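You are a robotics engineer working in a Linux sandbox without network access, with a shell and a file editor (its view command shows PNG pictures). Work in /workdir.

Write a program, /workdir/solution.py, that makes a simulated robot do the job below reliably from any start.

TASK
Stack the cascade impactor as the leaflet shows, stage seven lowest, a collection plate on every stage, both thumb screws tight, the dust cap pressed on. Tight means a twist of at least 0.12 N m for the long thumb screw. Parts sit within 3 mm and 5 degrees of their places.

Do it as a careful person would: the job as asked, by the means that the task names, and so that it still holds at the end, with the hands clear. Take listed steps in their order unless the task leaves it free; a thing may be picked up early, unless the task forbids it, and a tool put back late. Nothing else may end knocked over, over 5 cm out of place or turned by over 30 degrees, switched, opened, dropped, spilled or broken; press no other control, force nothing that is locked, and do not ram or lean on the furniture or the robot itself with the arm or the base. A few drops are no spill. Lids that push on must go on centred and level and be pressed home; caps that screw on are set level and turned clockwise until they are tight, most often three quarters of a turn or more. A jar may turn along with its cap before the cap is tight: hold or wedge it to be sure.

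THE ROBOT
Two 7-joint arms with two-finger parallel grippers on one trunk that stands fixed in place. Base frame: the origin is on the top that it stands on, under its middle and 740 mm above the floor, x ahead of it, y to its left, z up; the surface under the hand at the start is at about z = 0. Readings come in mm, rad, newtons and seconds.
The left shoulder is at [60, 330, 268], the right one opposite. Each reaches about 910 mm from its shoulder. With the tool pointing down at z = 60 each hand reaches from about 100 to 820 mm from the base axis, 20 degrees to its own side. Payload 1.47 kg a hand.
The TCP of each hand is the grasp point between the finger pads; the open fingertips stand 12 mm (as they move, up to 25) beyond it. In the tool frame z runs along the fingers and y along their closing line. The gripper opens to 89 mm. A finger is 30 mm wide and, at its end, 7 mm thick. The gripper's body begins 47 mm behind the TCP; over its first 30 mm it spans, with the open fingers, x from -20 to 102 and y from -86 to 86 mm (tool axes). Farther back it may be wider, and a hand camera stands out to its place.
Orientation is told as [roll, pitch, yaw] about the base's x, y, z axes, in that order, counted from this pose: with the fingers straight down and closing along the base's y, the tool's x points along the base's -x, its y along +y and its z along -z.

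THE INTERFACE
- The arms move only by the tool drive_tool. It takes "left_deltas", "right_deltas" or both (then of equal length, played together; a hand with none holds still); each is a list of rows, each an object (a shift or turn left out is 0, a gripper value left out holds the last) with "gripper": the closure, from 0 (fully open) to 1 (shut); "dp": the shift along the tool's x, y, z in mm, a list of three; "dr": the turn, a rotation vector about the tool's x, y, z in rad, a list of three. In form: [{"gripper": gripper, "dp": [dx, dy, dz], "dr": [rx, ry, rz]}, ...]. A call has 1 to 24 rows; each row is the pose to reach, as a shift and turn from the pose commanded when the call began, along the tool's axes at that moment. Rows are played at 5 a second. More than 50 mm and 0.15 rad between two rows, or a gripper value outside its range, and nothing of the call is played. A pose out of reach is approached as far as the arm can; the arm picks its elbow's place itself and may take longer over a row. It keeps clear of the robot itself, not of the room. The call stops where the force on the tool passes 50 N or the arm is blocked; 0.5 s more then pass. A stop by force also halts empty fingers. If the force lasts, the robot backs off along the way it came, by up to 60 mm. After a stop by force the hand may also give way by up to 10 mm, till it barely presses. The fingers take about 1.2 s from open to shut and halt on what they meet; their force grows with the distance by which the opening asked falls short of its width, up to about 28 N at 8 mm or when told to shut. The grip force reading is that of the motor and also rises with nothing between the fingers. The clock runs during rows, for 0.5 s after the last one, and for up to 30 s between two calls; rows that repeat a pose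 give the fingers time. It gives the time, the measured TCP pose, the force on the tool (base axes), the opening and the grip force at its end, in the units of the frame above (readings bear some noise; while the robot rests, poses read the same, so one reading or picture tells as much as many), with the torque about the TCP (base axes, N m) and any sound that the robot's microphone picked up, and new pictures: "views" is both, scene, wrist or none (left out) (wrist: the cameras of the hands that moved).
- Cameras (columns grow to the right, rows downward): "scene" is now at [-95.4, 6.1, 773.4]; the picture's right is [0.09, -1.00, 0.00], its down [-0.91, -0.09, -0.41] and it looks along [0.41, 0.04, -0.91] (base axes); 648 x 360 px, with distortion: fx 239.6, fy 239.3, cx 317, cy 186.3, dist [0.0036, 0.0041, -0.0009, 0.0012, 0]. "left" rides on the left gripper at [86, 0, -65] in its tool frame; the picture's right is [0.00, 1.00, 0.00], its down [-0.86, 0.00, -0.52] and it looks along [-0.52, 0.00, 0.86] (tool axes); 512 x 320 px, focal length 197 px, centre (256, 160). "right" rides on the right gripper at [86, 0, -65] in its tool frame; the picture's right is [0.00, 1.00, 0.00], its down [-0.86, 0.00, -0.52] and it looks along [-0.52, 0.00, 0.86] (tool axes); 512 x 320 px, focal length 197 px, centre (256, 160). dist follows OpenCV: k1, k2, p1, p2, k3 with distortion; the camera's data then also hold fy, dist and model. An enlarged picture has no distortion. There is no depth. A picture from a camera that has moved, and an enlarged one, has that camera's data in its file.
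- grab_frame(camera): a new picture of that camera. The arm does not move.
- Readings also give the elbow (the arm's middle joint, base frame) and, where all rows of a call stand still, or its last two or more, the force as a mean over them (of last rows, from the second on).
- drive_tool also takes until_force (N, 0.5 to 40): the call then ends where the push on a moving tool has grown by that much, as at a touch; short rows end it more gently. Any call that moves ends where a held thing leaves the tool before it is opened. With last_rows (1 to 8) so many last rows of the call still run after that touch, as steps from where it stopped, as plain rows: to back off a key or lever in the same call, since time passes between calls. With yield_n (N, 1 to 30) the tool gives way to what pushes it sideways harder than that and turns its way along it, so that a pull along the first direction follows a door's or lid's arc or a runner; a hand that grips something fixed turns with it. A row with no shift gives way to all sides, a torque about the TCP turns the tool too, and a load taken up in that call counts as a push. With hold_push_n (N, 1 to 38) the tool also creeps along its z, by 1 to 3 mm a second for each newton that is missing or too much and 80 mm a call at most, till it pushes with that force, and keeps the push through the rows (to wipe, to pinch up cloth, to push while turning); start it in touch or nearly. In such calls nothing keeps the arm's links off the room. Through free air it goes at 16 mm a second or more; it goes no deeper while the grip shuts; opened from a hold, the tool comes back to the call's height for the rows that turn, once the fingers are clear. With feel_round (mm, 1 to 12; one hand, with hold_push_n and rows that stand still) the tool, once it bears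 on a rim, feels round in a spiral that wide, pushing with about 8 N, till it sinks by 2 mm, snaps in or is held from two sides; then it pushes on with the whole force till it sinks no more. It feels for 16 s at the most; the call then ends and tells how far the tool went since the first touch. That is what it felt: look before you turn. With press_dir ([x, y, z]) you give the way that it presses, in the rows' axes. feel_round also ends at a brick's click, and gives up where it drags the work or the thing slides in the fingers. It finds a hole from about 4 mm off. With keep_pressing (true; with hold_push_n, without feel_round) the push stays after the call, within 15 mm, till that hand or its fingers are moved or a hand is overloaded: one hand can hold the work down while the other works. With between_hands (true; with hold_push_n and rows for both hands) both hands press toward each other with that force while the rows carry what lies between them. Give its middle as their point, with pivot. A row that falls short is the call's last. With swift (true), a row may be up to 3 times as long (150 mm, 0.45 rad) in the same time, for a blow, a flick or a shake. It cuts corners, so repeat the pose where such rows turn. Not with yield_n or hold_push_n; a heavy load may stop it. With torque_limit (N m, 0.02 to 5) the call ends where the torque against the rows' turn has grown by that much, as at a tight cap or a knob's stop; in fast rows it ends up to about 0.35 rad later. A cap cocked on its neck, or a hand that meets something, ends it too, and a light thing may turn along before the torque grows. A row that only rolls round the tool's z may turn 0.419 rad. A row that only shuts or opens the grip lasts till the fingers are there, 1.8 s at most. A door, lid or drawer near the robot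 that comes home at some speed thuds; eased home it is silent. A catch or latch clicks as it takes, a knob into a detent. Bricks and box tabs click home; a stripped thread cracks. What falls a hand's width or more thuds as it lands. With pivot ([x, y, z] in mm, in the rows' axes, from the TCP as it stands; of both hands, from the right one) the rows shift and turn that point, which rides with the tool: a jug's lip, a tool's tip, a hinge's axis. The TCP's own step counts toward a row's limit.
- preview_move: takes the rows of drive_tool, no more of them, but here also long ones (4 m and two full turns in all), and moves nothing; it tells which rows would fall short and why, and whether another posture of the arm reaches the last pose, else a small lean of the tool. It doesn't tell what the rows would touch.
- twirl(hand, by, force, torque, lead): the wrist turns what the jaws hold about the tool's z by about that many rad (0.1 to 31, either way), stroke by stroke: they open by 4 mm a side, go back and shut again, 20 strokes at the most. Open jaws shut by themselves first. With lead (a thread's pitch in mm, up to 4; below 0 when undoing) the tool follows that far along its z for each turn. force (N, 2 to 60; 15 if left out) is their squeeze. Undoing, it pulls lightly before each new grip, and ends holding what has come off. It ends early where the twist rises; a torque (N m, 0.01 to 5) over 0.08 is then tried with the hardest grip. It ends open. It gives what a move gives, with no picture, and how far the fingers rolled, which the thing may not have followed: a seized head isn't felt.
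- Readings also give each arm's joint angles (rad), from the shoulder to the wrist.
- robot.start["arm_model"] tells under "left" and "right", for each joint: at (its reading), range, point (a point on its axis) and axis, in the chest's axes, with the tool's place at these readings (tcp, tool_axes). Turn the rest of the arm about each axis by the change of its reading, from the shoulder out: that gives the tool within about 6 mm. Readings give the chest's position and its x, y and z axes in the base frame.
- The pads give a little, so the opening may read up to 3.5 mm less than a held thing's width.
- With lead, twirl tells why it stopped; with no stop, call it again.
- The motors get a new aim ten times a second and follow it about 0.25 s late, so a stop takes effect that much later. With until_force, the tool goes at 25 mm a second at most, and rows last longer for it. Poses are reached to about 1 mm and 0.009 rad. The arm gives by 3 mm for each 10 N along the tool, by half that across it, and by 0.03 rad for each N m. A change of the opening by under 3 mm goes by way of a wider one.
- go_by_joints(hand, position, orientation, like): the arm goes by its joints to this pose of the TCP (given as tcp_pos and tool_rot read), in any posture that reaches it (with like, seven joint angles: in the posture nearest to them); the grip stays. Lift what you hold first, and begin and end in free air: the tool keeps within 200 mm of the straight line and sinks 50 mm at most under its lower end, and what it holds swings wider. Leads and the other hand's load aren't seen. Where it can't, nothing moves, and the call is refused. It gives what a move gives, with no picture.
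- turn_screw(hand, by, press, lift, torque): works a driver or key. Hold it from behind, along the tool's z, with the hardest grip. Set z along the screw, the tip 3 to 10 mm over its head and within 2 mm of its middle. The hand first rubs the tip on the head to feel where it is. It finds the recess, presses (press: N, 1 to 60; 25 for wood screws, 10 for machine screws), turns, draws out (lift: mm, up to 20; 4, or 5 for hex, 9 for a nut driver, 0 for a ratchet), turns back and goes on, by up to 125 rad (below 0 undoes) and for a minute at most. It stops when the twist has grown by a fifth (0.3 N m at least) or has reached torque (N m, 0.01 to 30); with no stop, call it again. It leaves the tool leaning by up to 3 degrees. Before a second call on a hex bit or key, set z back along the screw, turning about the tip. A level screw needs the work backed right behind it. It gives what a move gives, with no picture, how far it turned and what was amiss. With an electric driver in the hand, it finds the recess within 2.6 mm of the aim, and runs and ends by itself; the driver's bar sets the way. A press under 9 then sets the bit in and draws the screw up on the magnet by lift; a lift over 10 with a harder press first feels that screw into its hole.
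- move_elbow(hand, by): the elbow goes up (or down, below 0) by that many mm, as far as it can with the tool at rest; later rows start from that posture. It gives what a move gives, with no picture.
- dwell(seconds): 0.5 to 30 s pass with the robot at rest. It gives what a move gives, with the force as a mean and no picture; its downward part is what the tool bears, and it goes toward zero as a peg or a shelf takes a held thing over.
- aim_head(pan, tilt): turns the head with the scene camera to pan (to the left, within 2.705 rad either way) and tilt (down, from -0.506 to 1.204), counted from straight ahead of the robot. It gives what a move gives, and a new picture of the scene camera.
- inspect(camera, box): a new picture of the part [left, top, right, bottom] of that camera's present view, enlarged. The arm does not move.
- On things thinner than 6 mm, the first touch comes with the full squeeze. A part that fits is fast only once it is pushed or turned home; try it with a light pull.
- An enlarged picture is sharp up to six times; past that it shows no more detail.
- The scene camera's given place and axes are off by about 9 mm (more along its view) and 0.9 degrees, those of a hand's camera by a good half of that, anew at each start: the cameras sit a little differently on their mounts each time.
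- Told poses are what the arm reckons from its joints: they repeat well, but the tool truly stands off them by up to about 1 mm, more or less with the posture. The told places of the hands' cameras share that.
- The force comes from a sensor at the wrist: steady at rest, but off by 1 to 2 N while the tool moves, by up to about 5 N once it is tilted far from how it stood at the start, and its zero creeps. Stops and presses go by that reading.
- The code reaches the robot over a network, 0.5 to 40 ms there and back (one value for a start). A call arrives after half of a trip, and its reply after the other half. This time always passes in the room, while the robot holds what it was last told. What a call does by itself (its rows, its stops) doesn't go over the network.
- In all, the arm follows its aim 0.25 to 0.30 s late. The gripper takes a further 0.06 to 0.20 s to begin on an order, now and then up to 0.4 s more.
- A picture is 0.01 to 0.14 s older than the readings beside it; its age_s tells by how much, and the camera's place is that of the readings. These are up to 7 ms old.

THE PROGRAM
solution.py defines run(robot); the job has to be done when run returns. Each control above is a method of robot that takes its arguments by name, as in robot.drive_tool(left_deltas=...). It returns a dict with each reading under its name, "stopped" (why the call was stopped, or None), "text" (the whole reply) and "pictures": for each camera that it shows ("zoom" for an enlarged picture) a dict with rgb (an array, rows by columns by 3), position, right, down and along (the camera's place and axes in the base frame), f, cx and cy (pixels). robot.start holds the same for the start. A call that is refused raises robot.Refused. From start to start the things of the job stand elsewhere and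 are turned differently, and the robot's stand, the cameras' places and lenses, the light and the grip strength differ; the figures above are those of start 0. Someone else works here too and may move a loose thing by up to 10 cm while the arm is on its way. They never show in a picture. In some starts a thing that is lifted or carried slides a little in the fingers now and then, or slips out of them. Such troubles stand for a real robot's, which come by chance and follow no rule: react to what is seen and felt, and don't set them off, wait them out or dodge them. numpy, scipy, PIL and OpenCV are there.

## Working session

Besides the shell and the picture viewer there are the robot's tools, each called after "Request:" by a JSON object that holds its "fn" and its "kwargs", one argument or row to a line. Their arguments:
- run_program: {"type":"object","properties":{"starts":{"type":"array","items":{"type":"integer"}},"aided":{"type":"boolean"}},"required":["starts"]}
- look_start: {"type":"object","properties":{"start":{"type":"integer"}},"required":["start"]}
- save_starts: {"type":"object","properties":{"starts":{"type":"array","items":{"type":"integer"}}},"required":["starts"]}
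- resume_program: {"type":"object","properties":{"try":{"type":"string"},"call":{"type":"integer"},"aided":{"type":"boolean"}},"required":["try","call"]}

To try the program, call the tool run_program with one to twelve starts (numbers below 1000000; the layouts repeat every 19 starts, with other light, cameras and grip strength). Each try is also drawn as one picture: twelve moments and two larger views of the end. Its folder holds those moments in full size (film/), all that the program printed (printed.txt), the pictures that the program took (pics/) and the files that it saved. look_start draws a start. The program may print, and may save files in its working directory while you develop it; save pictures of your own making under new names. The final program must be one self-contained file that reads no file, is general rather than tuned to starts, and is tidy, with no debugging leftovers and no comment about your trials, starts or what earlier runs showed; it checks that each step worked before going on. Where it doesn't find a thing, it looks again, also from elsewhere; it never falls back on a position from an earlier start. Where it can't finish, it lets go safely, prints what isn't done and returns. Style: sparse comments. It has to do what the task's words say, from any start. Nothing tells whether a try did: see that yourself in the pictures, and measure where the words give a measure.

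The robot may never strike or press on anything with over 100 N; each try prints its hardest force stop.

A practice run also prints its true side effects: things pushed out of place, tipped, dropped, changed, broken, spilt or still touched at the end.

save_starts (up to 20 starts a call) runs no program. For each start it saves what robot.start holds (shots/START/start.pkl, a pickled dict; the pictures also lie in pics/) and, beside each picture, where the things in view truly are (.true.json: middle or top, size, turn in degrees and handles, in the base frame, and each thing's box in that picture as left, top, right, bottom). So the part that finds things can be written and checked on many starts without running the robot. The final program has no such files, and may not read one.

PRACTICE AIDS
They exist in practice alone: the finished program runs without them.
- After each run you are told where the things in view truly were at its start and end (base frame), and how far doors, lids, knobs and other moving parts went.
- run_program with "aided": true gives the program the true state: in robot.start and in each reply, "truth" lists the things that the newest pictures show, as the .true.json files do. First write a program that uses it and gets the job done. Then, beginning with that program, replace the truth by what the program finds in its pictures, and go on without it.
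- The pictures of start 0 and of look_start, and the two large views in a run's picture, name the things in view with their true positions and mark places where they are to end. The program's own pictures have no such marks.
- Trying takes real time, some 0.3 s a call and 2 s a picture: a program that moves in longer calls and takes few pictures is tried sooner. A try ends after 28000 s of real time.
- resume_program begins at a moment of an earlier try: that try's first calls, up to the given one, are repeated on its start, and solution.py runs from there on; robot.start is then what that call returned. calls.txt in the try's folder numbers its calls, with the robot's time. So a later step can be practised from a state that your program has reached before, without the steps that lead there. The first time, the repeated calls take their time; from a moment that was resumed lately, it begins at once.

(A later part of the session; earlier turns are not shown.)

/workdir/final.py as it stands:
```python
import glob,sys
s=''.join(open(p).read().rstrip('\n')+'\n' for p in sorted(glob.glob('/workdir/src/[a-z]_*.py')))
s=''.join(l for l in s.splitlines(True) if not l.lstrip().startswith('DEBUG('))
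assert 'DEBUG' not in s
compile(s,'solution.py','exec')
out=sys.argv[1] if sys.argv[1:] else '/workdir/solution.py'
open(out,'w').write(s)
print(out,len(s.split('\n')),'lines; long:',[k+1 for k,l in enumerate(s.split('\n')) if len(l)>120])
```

```bash
cd /workdir; cat src/a_geometry.py src/b_parts.py
```

```text
"""Assembles the cascade impactor of the leaflet. Lengths are in mm, angles in rad."""
from contextlib import suppress
from functools import cache, partial
from itertools import product

import cv2
import numpy as np
from scipy.optimize import least_squares
from scipy.sparse.csgraph import dijkstra
from scipy.spatial.transform import Rotation


class Trouble(Exception):
    """A step did not work."""


class Blocked(Trouble):
    """There is no clear way."""


class Dropped(Trouble):
    """A part has slipped out of the fingers."""


# ---------------------------------------------------------------- geometry

UP = np.array([0.0, 0.0, 1.0])
DOWN = np.diag([-1.0, 1.0, -1.0])


def wrap(angle, period=2 * np.pi):
    return (angle + period / 2) % period - period / 2


def norm(v):
    return np.linalg.norm(v, axis=-1)


def unit(v):
    return v / np.maximum(norm(v), 1e-9)[..., None]


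def apart(a, b):
    return norm(np.subtract(a, b)[..., :2])


def bearing(v):
    return np.arctan2(v[1], v[0])


def heading(angle):
    return np.stack([np.cos(angle), np.sin(angle), np.zeros_like(angle)], -1)


def turn(axis, angle):
    angle = np.asarray(angle, float)
    i, j = (axis + 1) % 3, (axis + 2) % 3
    m = np.zeros(angle.shape + (3, 3))
    m[..., axis, axis] = 1
    m[..., i, i] = m[..., j, j] = np.cos(angle)
    m[..., j, i], m[..., i, j] = np.sin(angle), -np.sin(angle)
    return m


def spin(rotvec):
    return Rotation.from_rotvec(rotvec).as_matrix()


def rotvec(matrix):
    return Rotation.from_matrix(matrix).as_rotvec()


def down(yaw, lean=0.0):
    return turn(2, yaw) @ DOWN @ turn(1, lean)


def grid(*axes):
    return np.stack(np.meshgrid(*axes, indexing='ij'), -1).reshape(-1, len(axes))


def beads(a, b, radius, pitch=None):
    """Spheres (x, y, z, r) strung from a to b."""
    count = int(np.ceil(norm(np.subtract(b, a)) / (pitch or radius))) + 1
    return np.c_[np.linspace(a, b, count), np.full(count, radius)]


# ---------------------------------------------------------------- the arms' shape

SIDE = {'left': 1, 'right': -1}
UPPER_ARM = np.array([52.5, 0.0, 293.0])
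FOREARM = np.array([-77.5, 0.0, 342.5])
WRIST_TO_TCP = np.array([-76.0, 0.0, 246.8])
FLANGE = np.diag([-1.0, -1.0, 1.0])
JOINT_LOW = np.array([-3.054, -2.024, -3.054, -0.052, -3.054, -1.658, -3.054])
JOINT_HIGH = np.array([3.054, 2.059, 3.054, 3.159, 3.054, 3.106, 3.054])
DRAWN_IN = np.array([0, -0.6, 0, 1.9, 0, 1.84, 0])
PARKED = np.array([0, -0.45, 0, 1.3, 0, 2.29, 0])
FULL_OPENING = 89.0
CAMERA_PLACE = np.array([86.2, 0.0, -65.3])
CAMERA_TILT = 0.5436
CAMERA_AXES = turn(1, -CAMERA_TILT) @ turn(2, np.pi / 2)

# (joint frame, origin: shoulder, elbow or wrist, spheres) of the right arm; the left is its mirror image
LINKS = [
    (0, 0, beads((0, 0, -250), (0, 0, 0), 48, 32)),
    (1, 0, beads((0, 80, 0), (0, 80, 135), 49)),
    (1, 0, beads((0, 15, 120), (0, 0, 210), 50)),
    (2, 0, beads((25, 5, 255), (52, 15, 293), 48)),
    (3, 1, beads((0, -75, 0), (-77, -70, 125), 44)),
    (3, 1, beads((-77, -10, 120), (-77, 0, 235), 42)),
    (4, 2, beads((0, -45, -65), (0, -55, 0), 34)),
    (5, 2, beads((0, 0, 0), (-38, 0, 0), 39)),
    (5, 2, beads((-76, 0, 0), (-76, 0, 112), 39)),
    (5, 2, np.array([[-76, 0, 148, 48.0]])),
]
SHOULDER_RADIUS = 55.0
COLUMN = len(LINKS[0][2])
INNER_LINKS = sum(len(link[2]) for link in LINKS[:4])
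OUTER_LINKS = sum(len(link[2]) for link in LINKS[:6])
ALL_LINKS = sum(len(link[2]) for link in LINKS)


def shoulder(hand):
    return np.array([60.0, 330.0 * SIDE[hand], 268.0])


def joint_signs(hand):
    return np.where(np.arange(7) % 2, 1, -SIDE[hand])


def fingertip(opening):
    """How far the fingertips stand beyond the TCP."""
    return np.sqrt(55.0 ** 2 - (opening / 2 - 9) ** 2) - 30


def hand_spheres(opening, shut=None):
    """The gripper in the tool frame, while its fingers move between two openings."""
    half = opening / 2
    tip = fingertip(opening if shut is None else shut)
    spheres = [(87, 0, -79, 24), (55, 0, -105, 24), (-46, 0, -100, 23), (0, 0, -72, 26)]
    for s in (1, -1):
        spheres += [(x, s * (half + 4), tip - 4, 4.5) for x in (-11, 0, 11)]
        spheres += [(x, s * (half + 7), tip - z, 7.5) for x in (-8, 8) for z in (18, 33)]
        spheres += [(0, s * (half + 10), tip - 50, 14), (0, s * (half + 22), tip - 63, 14),
                    (0, s * (47 + 0.72 * half), tip - 67 - 0.37 * half, 10),
                    (0, s * 34, -68, 22), (0, s * 42, -94, 29), (0, s * 44, -165, 15)]
    return np.array(spheres, float)


def chain(hand, q):
    """Joint frames, the (shoulder, elbow, wrist) points, the TCP and the tool axes."""
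    q = np.asarray(q) * joint_signs(hand)
    frames = [turn(2, q[..., 0])]
    for k in range(1, 7):
        frames.append(frames[-1] @ turn(1 if k % 2 else 2, q[..., k]))
    elbow = shoulder(hand) + frames[2] @ UPPER_ARM
    wrist = elbow + frames[3] @ FOREARM
    points = (np.broadcast_to(shoulder(hand), elbow.shape), elbow, wrist)
    return frames, points, wrist + frames[5] @ WRIST_TO_TCP, frames[6] @ FLANGE


def tool_pose(hand, q):
    return chain(hand, q)[2:]


def arm_spheres(hand, q, tool):
    frames, points, tcp, axes = chain(hand, np.atleast_2d(q))
    mirror = [1, -SIDE[hand], 1]
    placed = [(frames[f], points[o], s[:, :3] * mirror) for f, o, s in LINKS] + [(axes, tcp, tool[:, :3])]
    centres = np.concatenate([p[:, None] + s @ m.transpose(0, 2, 1) for m, p, s in placed], 1)
    return centres, np.concatenate([link[2][:, 3] for link in LINKS] + [tool[:, 3]])


def joint_room(q):
    return np.minimum(q - JOINT_LOW, JOINT_HIGH - q).min(-1)


def postures(hand, tcp, axes):
    """Joint angles that put the tool at a pose, sampled along the last joint."""
    q7 = np.arange(-3, 3.001, 0.05)
    r6 = axes @ FLANGE @ turn(2, -q7)
    reach = tcp - r6 @ WRIST_TO_TCP - shoulder(hand)
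    a, b = norm(UPPER_ARM), norm(FOREARM)
    bend = (norm(reach) ** 2 - a * a - b * b) / (2 * a * b)
    q4 = np.arcsin(UPPER_ARM[0] / a) - np.arcsin(FOREARM[0] / b) + np.arccos(np.clip(bend, -1, 1))
    folded = UPPER_ARM + turn(1, q4) @ FOREARM
    slant = np.arctan2(folded[:, 0], folded[:, 2])
    reach = unit(reach)
    along = (reach * r6[:, :, 1]).sum(1)
    across = r6[:, :, 1] - along[:, None] * reach
    share = -along / np.tan(q4 - slant) / np.maximum(norm(across), 1e-9)
    ok = (np.abs(bend) < 0.985) & (np.abs(share) < 1)
    q7, r6, reach, q4, slant, across, share = (v[ok] for v in (q7, r6, reach, q4, slant, unit(across), share))
    found = []
    for way in (1, -1):
        out = share[:, None] * across + way * np.sqrt(1 - share ** 2)[:, None] * np.cross(reach, across)
        r3 = np.stack([out, np.cross(reach, out), reach], 2) @ turn(1, -slant)
        wrist = (r3 @ turn(1, q4)).transpose(0, 2, 1) @ r6
        q1, q3 = np.arctan2(r3[:, 1, 2], r3[:, 0, 2]), np.arctan2(r3[:, 2, 1], -r3[:, 2, 0])
        q2 = np.arccos(np.clip(r3[:, 2, 2], -1, 1))
        rest = [q4, np.arctan2(-wrist[:, 0, 1], wrist[:, 1, 1]), np.arctan2(-wrist[:, 2, 0], wrist[:, 2, 2]), q7]
        found += [np.stack([q1, q2, q3] + rest, 1), np.stack([wrap(q1 + np.pi), -q2, wrap(q3 + np.pi)] + rest, 1)]
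    q = np.vstack(found) * joint_signs(hand)
    return q[joint_room(q) > 0.04]


def follow(hand, q, tcp, axes):
    """Where postures end up when the tool goes straight to a pose, and whether they get there."""
    for _ in range(12):
        frames, points, at, now = chain(hand, q)
        error = np.c_[(tcp - at) / 300, rotvec(axes @ now.transpose(0, 2, 1))]
        size = norm(error)
        if size.max() < 2e-3:
            break
        pivots = np.stack([points[o] for o in (0, 0, 0, 1, 2, 2)] + [at], 1)
        about = np.stack([m[:, :, 1 if k % 2 else 2] for k, m in enumerate(frames)], 1) * joint_signs(hand)[:, None]
        rates = np.concatenate([np.cross(about, at[:, None] - pivots) / 300, about], 2)
        step = error * np.minimum(1, 0.12 / np.maximum(size, 1e-9))[:, None]
        q = q + (rates @ np.linalg.solve(rates.transpose(0, 2, 1) @ rates + 1e-3 * np.eye(6), step[..., None]))[..., 0]
    return q, (size < 5e-3) & (joint_room(q) > 0.06) & (q[:, 3] > 0.6)


def awkwardness(q):
    twist = q[:, 2] * np.maximum(np.abs(np.sin(q[:, 1])), 0.4)
    stretched = np.maximum(1.15 - q[:, 3], 0)
    cramped = np.maximum(0.2 - joint_room(q), 0)
    return twist ** 2 + 0.5 * q[:, 4] ** 2 + 0.06 * q[:, 6] ** 2 + 4 * stretched ** 2 + 8 * cramped


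def ordinary(q):
    """Whether go_by_joints finds postures again from their tool poses: the wrist ahead, the tool down."""
    frames, points, _, axes = chain('right', q)
    ahead = ((points[2] - points[0]) * frames[0][..., 0]).sum(-1)
    return (ahead > 55) & (axes[..., 2, 2] < -0.65) & (np.abs(q[..., 5] - 1.45) < 1.3)


def eased(axes):
    """Tool axes from which a joint move can start, or at which it can end: not leaning too far."""
    return axes if axes[2, 2] < -0.67 else axes @ turn(1, -0.3 * np.sign(axes[2, 0]))


def pieces(hand, a, b):
    """The stops of a joint move between which the tool's way is nearly straight."""
    way = tool_pose(hand, np.linspace(a, b, 9))[0]
    if norm(way - np.linspace(way[0], way[-1], 9)).max() < 130 and abs(b[6] - a[6]) < 4.5:
        return [b]
    return pieces(hand, a, (a + b) / 2) + pieces(hand, (a + b) / 2, b)


# ---------------------------------------------------------------- keeping clear

def block(at, top, radius=0.0, half=(0.0, 0.0), yaw=0.0, foot=-50.0):
    """An upright obstacle: a rectangle grown by a radius."""
    return [at[0], at[1], np.cos(yaw), np.sin(yaw), half[0], half[1], radius, foot, top]


def block_distance(points, blocks):
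    x, y, c, s, a, b, radius, foot, top = np.array(blocks, np.float32).T
    points = np.asarray(points, np.float32)
    dx, dy, z = points[..., :1] - x, points[..., 1:2] - y, points[..., 2:]
    u, v = np.abs(c * dx + s * dy) - a, np.abs(c * dy - s * dx) - b
    beside = np.sqrt(np.maximum(u, 0) ** 2 + np.maximum(v, 0) ** 2) + np.minimum(np.maximum(u, v), 0) - radius
    over = np.maximum(z - top, foot - z)
    inside = np.minimum(np.maximum(beside, over), 0)
    return (np.sqrt(np.maximum(beside, 0) ** 2 + np.maximum(over, 0) ** 2) + inside).min(-1)


def sphere_gap(a, a_radii, b, b_radii):
    squares = (a * a).sum(-1)[..., None] + (b * b).sum(-1)[..., None, :] - 2 * a @ b.swapaxes(-1, -2)
    return (np.sqrt(np.maximum(squares, 0)) - a_radii[:, None] - b_radii).min((-1, -2))


def leeway(gap, berth=14.0):
    """What a gap to the robot's own body counts for: its controller keeps a wider berth."""
    return (gap - berth) / 2


MAST = np.vstack([beads((0, 0, 110), (-165, 0, 850), 20, 25), (-125, 0, 810, 100)])
MAST_FOOT = [block((0, 0), 58, 49), block((0, 0), 100, 42), block((-15, 0), 115, 5, (80, 22), 0, 85)]
ARM_FEET = [b for hand in SIDE for b in (block(shoulder(hand), 14, 64),
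                                         block(shoulder(hand) - [60, 0, 0], 50, 10, (30, 18)))]


class Space:
    """What one arm, with the spheres of its hand and load, has to keep clear of."""

    def __init__(self, hand, tool, blocks, spheres):
        self.hand, self.tool, self.blocks, self.spheres = hand, tool, blocks, spheres

    def clearance(self, q):
        centres, radii = arm_spheres(self.hand, q, self.tool)
        moving, moving_radii = centres[:, COLUMN:], radii[COLUMN:]
        inner = centres[:, :INNER_LINKS], radii[:INNER_LINKS]
        gaps = [
            (block_distance(moving, self.blocks) - moving_radii).min(1),
            (centres[:, COLUMN:ALL_LINKS + 3, 2] - radii[COLUMN:ALL_LINKS + 3]).min(1) - 8,
            leeway(sphere_gap(moving, moving_radii, self.spheres[:, :3], self.spheres[:, 3])),
            leeway(sphere_gap(centres[:, OUTER_LINKS:], radii[OUTER_LINKS:], *inner), 20),
        ]
        return np.min(gaps, 0)

    def between(self, a, b):
        return np.linspace(a, b, int(np.abs(b - a) @ [6, 6, 4, 5, 2, 3, 1] / 0.25) + 3)

    def detours(self, ends, count):
        """Postures to go by: folded, with the tool moved off from either end, and random ones between these."""
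        nodes = [ends * [1, 0, 0, 0, 0, 0, 1] + folded for folded in (DRAWN_IN, PARKED)]
        offsets = np.vstack([np.outer([70, 160, 280], UP)] + [90 * heading(np.arange(6.0)) + z * UP for z in (0, 120)])
        for end in ends:
            tcp, axes = tool_pose(self.hand, end)
            moved, reached = follow(self.hand, np.tile(end, (len(offsets), 1)), tcp + offsets, axes)
            nodes.append(moved[reached])
        nodes = np.vstack(nodes)
        chance = np.random.default_rng(0)
        mixed = nodes[chance.integers(len(nodes), size=(2, count))].mean(0) + chance.normal(0, 0.25, (count, 7))
        nodes = np.vstack([nodes, mixed])
        return nodes[(joint_room(nodes) > 0.05) & (nodes[:, 3] > 0.7) & ordinary(nodes)]

    def route(self, start, goal):
        """Postures that lead from start to goal by straight, clear joint moves."""
        ends = np.array([start, goal])
        margins = np.minimum(self.clearance(ends) - 2, 20)
        floor = tool_pose(self.hand, ends)[0][:, 2].min() - 25

        def wanted(q):
            return np.minimum((margins + np.maximum(norm(q[:, None] - ends) - 0.3, 0) * 15).min(1), 16)

        def passable(a, b):
            q = self.between(a, b)
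            at = tool_pose(self.hand, q)[0]
            return at[:, 2].min() > floor and np.all(ordinary(q) | (norm(q - start) < 0.7)) and all(
                np.all(self.clearance(q[k::3]) > wanted(q[k::3])) for k in range(3))

        if passable(start, goal):
            return [goal]
        for count in (60, 500):
            extra = self.detours(ends, count)
            nodes = np.vstack([ends, extra[self.clearance(extra) > wanted(extra)]])
            costs = norm((nodes[:, None] - nodes) * [1, 1, 1, 1, 0.6, 0.6, 0.2]) ** (1 + (count > 60)) + 0.25
            checked = set()
            for _ in range(3 * count):
                previous = dijkstra(costs, indices=1, return_predecessors=True)[1]
                if previous[0] < 0:
                    break
                path = [0]
                while path[-1] != 1:
                    path.append(previous[path[-1]])
                for a, b in zip(path, path[1:]):
                    if (a, b) not in checked and not passable(nodes[a], nodes[b]):
                        costs[a, b] = costs[b, a] = 0
                        break
                    checked.add((a, b))
                else:
                    DEBUG('route', count, _, len(nodes), len(path))
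                    return list(nodes[path[1:]])
        raise Blocked(f'no clear way for the {self.hand} arm')


# ---------------------------------------------------------------- the parts
# An outline is an array of edge points, each with its place, its direction and the way that it faces.

def ring(radius, z, at=0.0, outward=False):
    out = heading(np.linspace(0, 2 * np.pi, int(2.5 * radius) + 16, endpoint=False) + radius)
    return np.stack([radius * out + [at, 0, z], np.cross(UP, out), out if outward else 0 * out + UP], 1)


def line(a, b, facing=UP, pitch=3.0):
    points = np.linspace(a, b, int(norm(np.subtract(b, a)) / pitch) + 3)[1:-1]
    return np.stack([points, 0 * points + unit(np.subtract(b, a)), 0 * points + facing], 1)


def rectangle(a, b, z, outward=False, pitch=3.0):
    corners = np.array([[a, b, z], [-a, b, z], [-a, -b, z], [a, -b, z], [a, b, z]], float)
    return np.vstack([line(p, q, np.cross(unit(q - p), UP) if outward else UP, pitch)
                      for p, q in zip(corners, corners[1:])])


def spigot(z):
    return np.vstack([ring(27.9, z), ring(21.1, z + 4), ring(23, z + 4), ring(24, z + 3.3), ring(20.2, z + 3.3)])


class Kind:
    def __init__(self, name, width, height, bite, outline, length=None, border=4):
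        self.name, self.width, self.height, self.length = name, width, height, length or width
        self.bite = bite  # height of the fingertips over the part's foot
        self.size = max(width, height)
        self.border = border  # round the part in a close-up; a fluted knob looks round only from afar
        self.outline = np.vstack(outline)

    @property
    def waist(self):
        """The height of the middle of a turned part's widest band."""
        r, z = SECTIONS[self].T
        return z[r == r.max()].mean()

    def spheres(self, up):
        if self is SCREW:
            tip = waist_height(self, up) * UP - self.waist * up
            return beads(tip + 4 * up, tip + SHANK * up, 4, 12)
        if self is YOKE:
            return np.c_[grid(np.linspace(-68, 68, 7), [-10, 0, 10], [6]), np.full(21, 6)]
        rim = (self.width / 2 - 5) * heading(np.arange(8) * np.pi / 4)
        return np.c_[np.vstack([rim, np.zeros(3)]) + 5 * UP, np.full(9, 5)]


SEAT_HEIGHT, STAGE_PITCH, LUG_HEIGHT, CONE_SHOULDER = 34.0, 18.0, 2.0, 32.0
POST_SPAN, POST_HEIGHT, SHANK, STAND_FLOOR, STAND_HEIGHT = 60.0, 75.0, 143.0, 8.0, 60.0
THREAD_PITCH = 1.0
STAGE_ORDER = ['black', 'purple', 'blue', 'green', 'yellow', 'orange', 'red']
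HUES = {'red': 0, 'orange': 24, 'yellow': 48, 'green': 138, 'blue': 218, 'purple': 272}

POSTS = np.vstack([ring(r, z, s * POST_SPAN) for s in (1, -1) for r, z in ((8.9, 75), (5.9, 75), (3.15, 72))])
BASE = Kind('base', 90, 75, 16, [spigot(SEAT_HEIGHT), POSTS, rectangle(85, 45, 12, pitch=5)], 170)
STAGE = Kind('stage', 56, 22, 3.5, [spigot(STAGE_PITCH), ring(28, 0.6, outward=True)])
PLATE = Kind('plate', 39, 10, 3.5, [ring(19.6, 10), ring(17.2, 10), ring(19.4, 0.5, outward=True)])
FILTER = Kind('filter', 39, 10, 3.5, [ring(19.6, 10), ring(19.4, 0.5, outward=True)])
CONE = Kind('cone', 56, 62, 3.5, [ring(27.9, 18), ring(15, 32), ring(8.9, 60.8), ring(8, 62), ring(5.4, 62),
                                  ring(28, 0.6, outward=True)])
YOKE = Kind('yoke', 32, 11, 2.5, [rectangle(74, 16, 11), rectangle(74, 16, 0, True), ring(9.8, 11),
                                  ring(3.8, 11, POST_SPAN), ring(3.8, 11, -POST_SPAN)], 148)
SCREW = Kind('screw', 24, 155, 143.5, [ring(11.1, 155), ring(11.8, SHANK + 0.6, outward=True)], border=35)
CAP = Kind('cap', 24, 15.4, 4, [ring(10.4, 15.4), ring(11.9, 14), ring(11.9, 0.3, outward=True)])
POST = Kind('post', 18, POST_HEIGHT, 20, [ring(8.9, POST_HEIGHT)])
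ROD = Kind('shank', 5, 12, 1.5, [rectangle(55, 2.4, 7)], 110)
FOOTPRINT = np.vstack([POSTS, rectangle(85, 45, 12)])
TUBE_TOP = np.vstack([ring(8.9, -1.2), ring(8, 0), ring(5.4, 0)])
YOKE_HOLE = np.vstack([ring(3.8, 0), ring(3.8, -YOKE.height, outward=True) * [[1], [1], [-1]]])
SCREW_TIP = np.vstack([line((0, s * r, a), (0, s * r, b), (-1, 0, 0), 2)
                       for s in (1, -1) for r, a, b in ((3, 0, 14), (2.4, 18, 40))]
                      + [ring(3, 0, outward=True), ring(2.4, 14, outward=True)] * 2)

# (radius, height) round the sections of the turned parts: up the outside and back through the inside
SECTIONS = {kind: np.array(section, float) for kind, section in {
    STAGE: [(28, 0), (28, 18), (24, 18), (23.8, 22), (20.4, 22), (20.2, 18), (0, 18), (0, 14), (24.8, 14), (24.8, 0)],
    CONE: [(28, 0), (28, 18), (15, 32), (9, 32), (9, 62), (5.4, 62), (0, 14), (24.8, 14), (24.8, 0)],
    PLATE: [(19.5, 0), (19.5, 10), (17.2, 10), (17.2, 3), (0, 3), (0, 0)],
    FILTER: [(19.5, 0), (19.5, 10), (0, 10), (0, 0)],
    CAP: [(11.9, 0), (11.9, 14), (10.4, 15.4), (0, 15.4), (0, 11), (9.3, 11), (9.3, 0)],
    SCREW: [(2.6, 0), (2.6, SHANK), (11.7, SHANK), (11.7, 155), (0, 155), (0, 0)],
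}.items()}


def waist_height(kind, up):
    """How high a turned part's waist is when it rests on the table with its axis pointing this way."""
    r, z = SECTIONS[kind].T
    return np.max(r * norm(up[:2]) + (kind.waist - z) * up[2])


class Thing:
    """A part on the table, by the middle of its foot."""

    def __init__(self, kind, at, yaw=0.0, colour=None, score=0.0):
        self.kind, self.at, self.yaw, self.colour, self.score = kind, np.array(at, float), yaw, colour, score
        self.rough = self.relayed = False
        self.filter_votes = {FILTER: 1, PLATE: -1}.get(kind, 0)

    @property
    def name(self):
        return f'{self.colour} {self.kind.name}' if self.colour else self.kind.name

    def blocks(self):
        at, kind = self.at, self.kind
        grown = 8.0 if self.rough and kind.height > 70 else 0.0
        if kind is BASE:
            posts = [block(at + s * POST_SPAN * heading(self.yaw), POST_HEIGHT, 9 + grown) for s in (1, -1)]
            return posts + [block(at, 12, grown, (85, 45), self.yaw), block(at, SEAT_HEIGHT + 4, 28 + grown),
                            block(at, 27, 4 + grown, (0, 46), self.yaw)]
        if kind is YOKE:
            return [block(at, at[2] + kind.height, grown, (74, 16), self.yaw)]
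        if kind is CONE:
            return [block(at, at[2] + top, radius) for top, radius in ((19, 28), (26, 22), (32, 15), (62, 9))]
        return [block(at, at[2] + kind.height, kind.width / 2 + grown)]

    def resembles(self, other):
        return self.name == other.name or {self.kind, other.kind} == {PLATE, FILTER}

    def outranks(self, earlier):
        """Whether this sighting is to be believed over an earlier one at the same place."""
        if self.resembles(earlier):
            return earlier.rough or not self.rough
        weight, earlier_weight = (t.score * t.kind.length * (0.6 if t.rough else 1) for t in (self, earlier))
        return weight > earlier_weight


def overlap(a, b, margin=-8.0):
    small, large = sorted((a, b), key=lambda thing: thing.kind.length)
    return block_distance(small.at * [1, 1, 0] - 20 * UP, large.blocks()) < small.kind.width / 2 + margin
```

```bash
cd /workdir; python3 final.py && python3 lint.py solution.py | grep -v "unused local"; mkdir -p tmp/src_v3 && cp src/*.py tmp/src_v3/ && cp solution.py tmp/final_v3.py; grep -c DEBUG solution.py
```

```text
/workdir/solution.py 2351 lines; long: []
0
```

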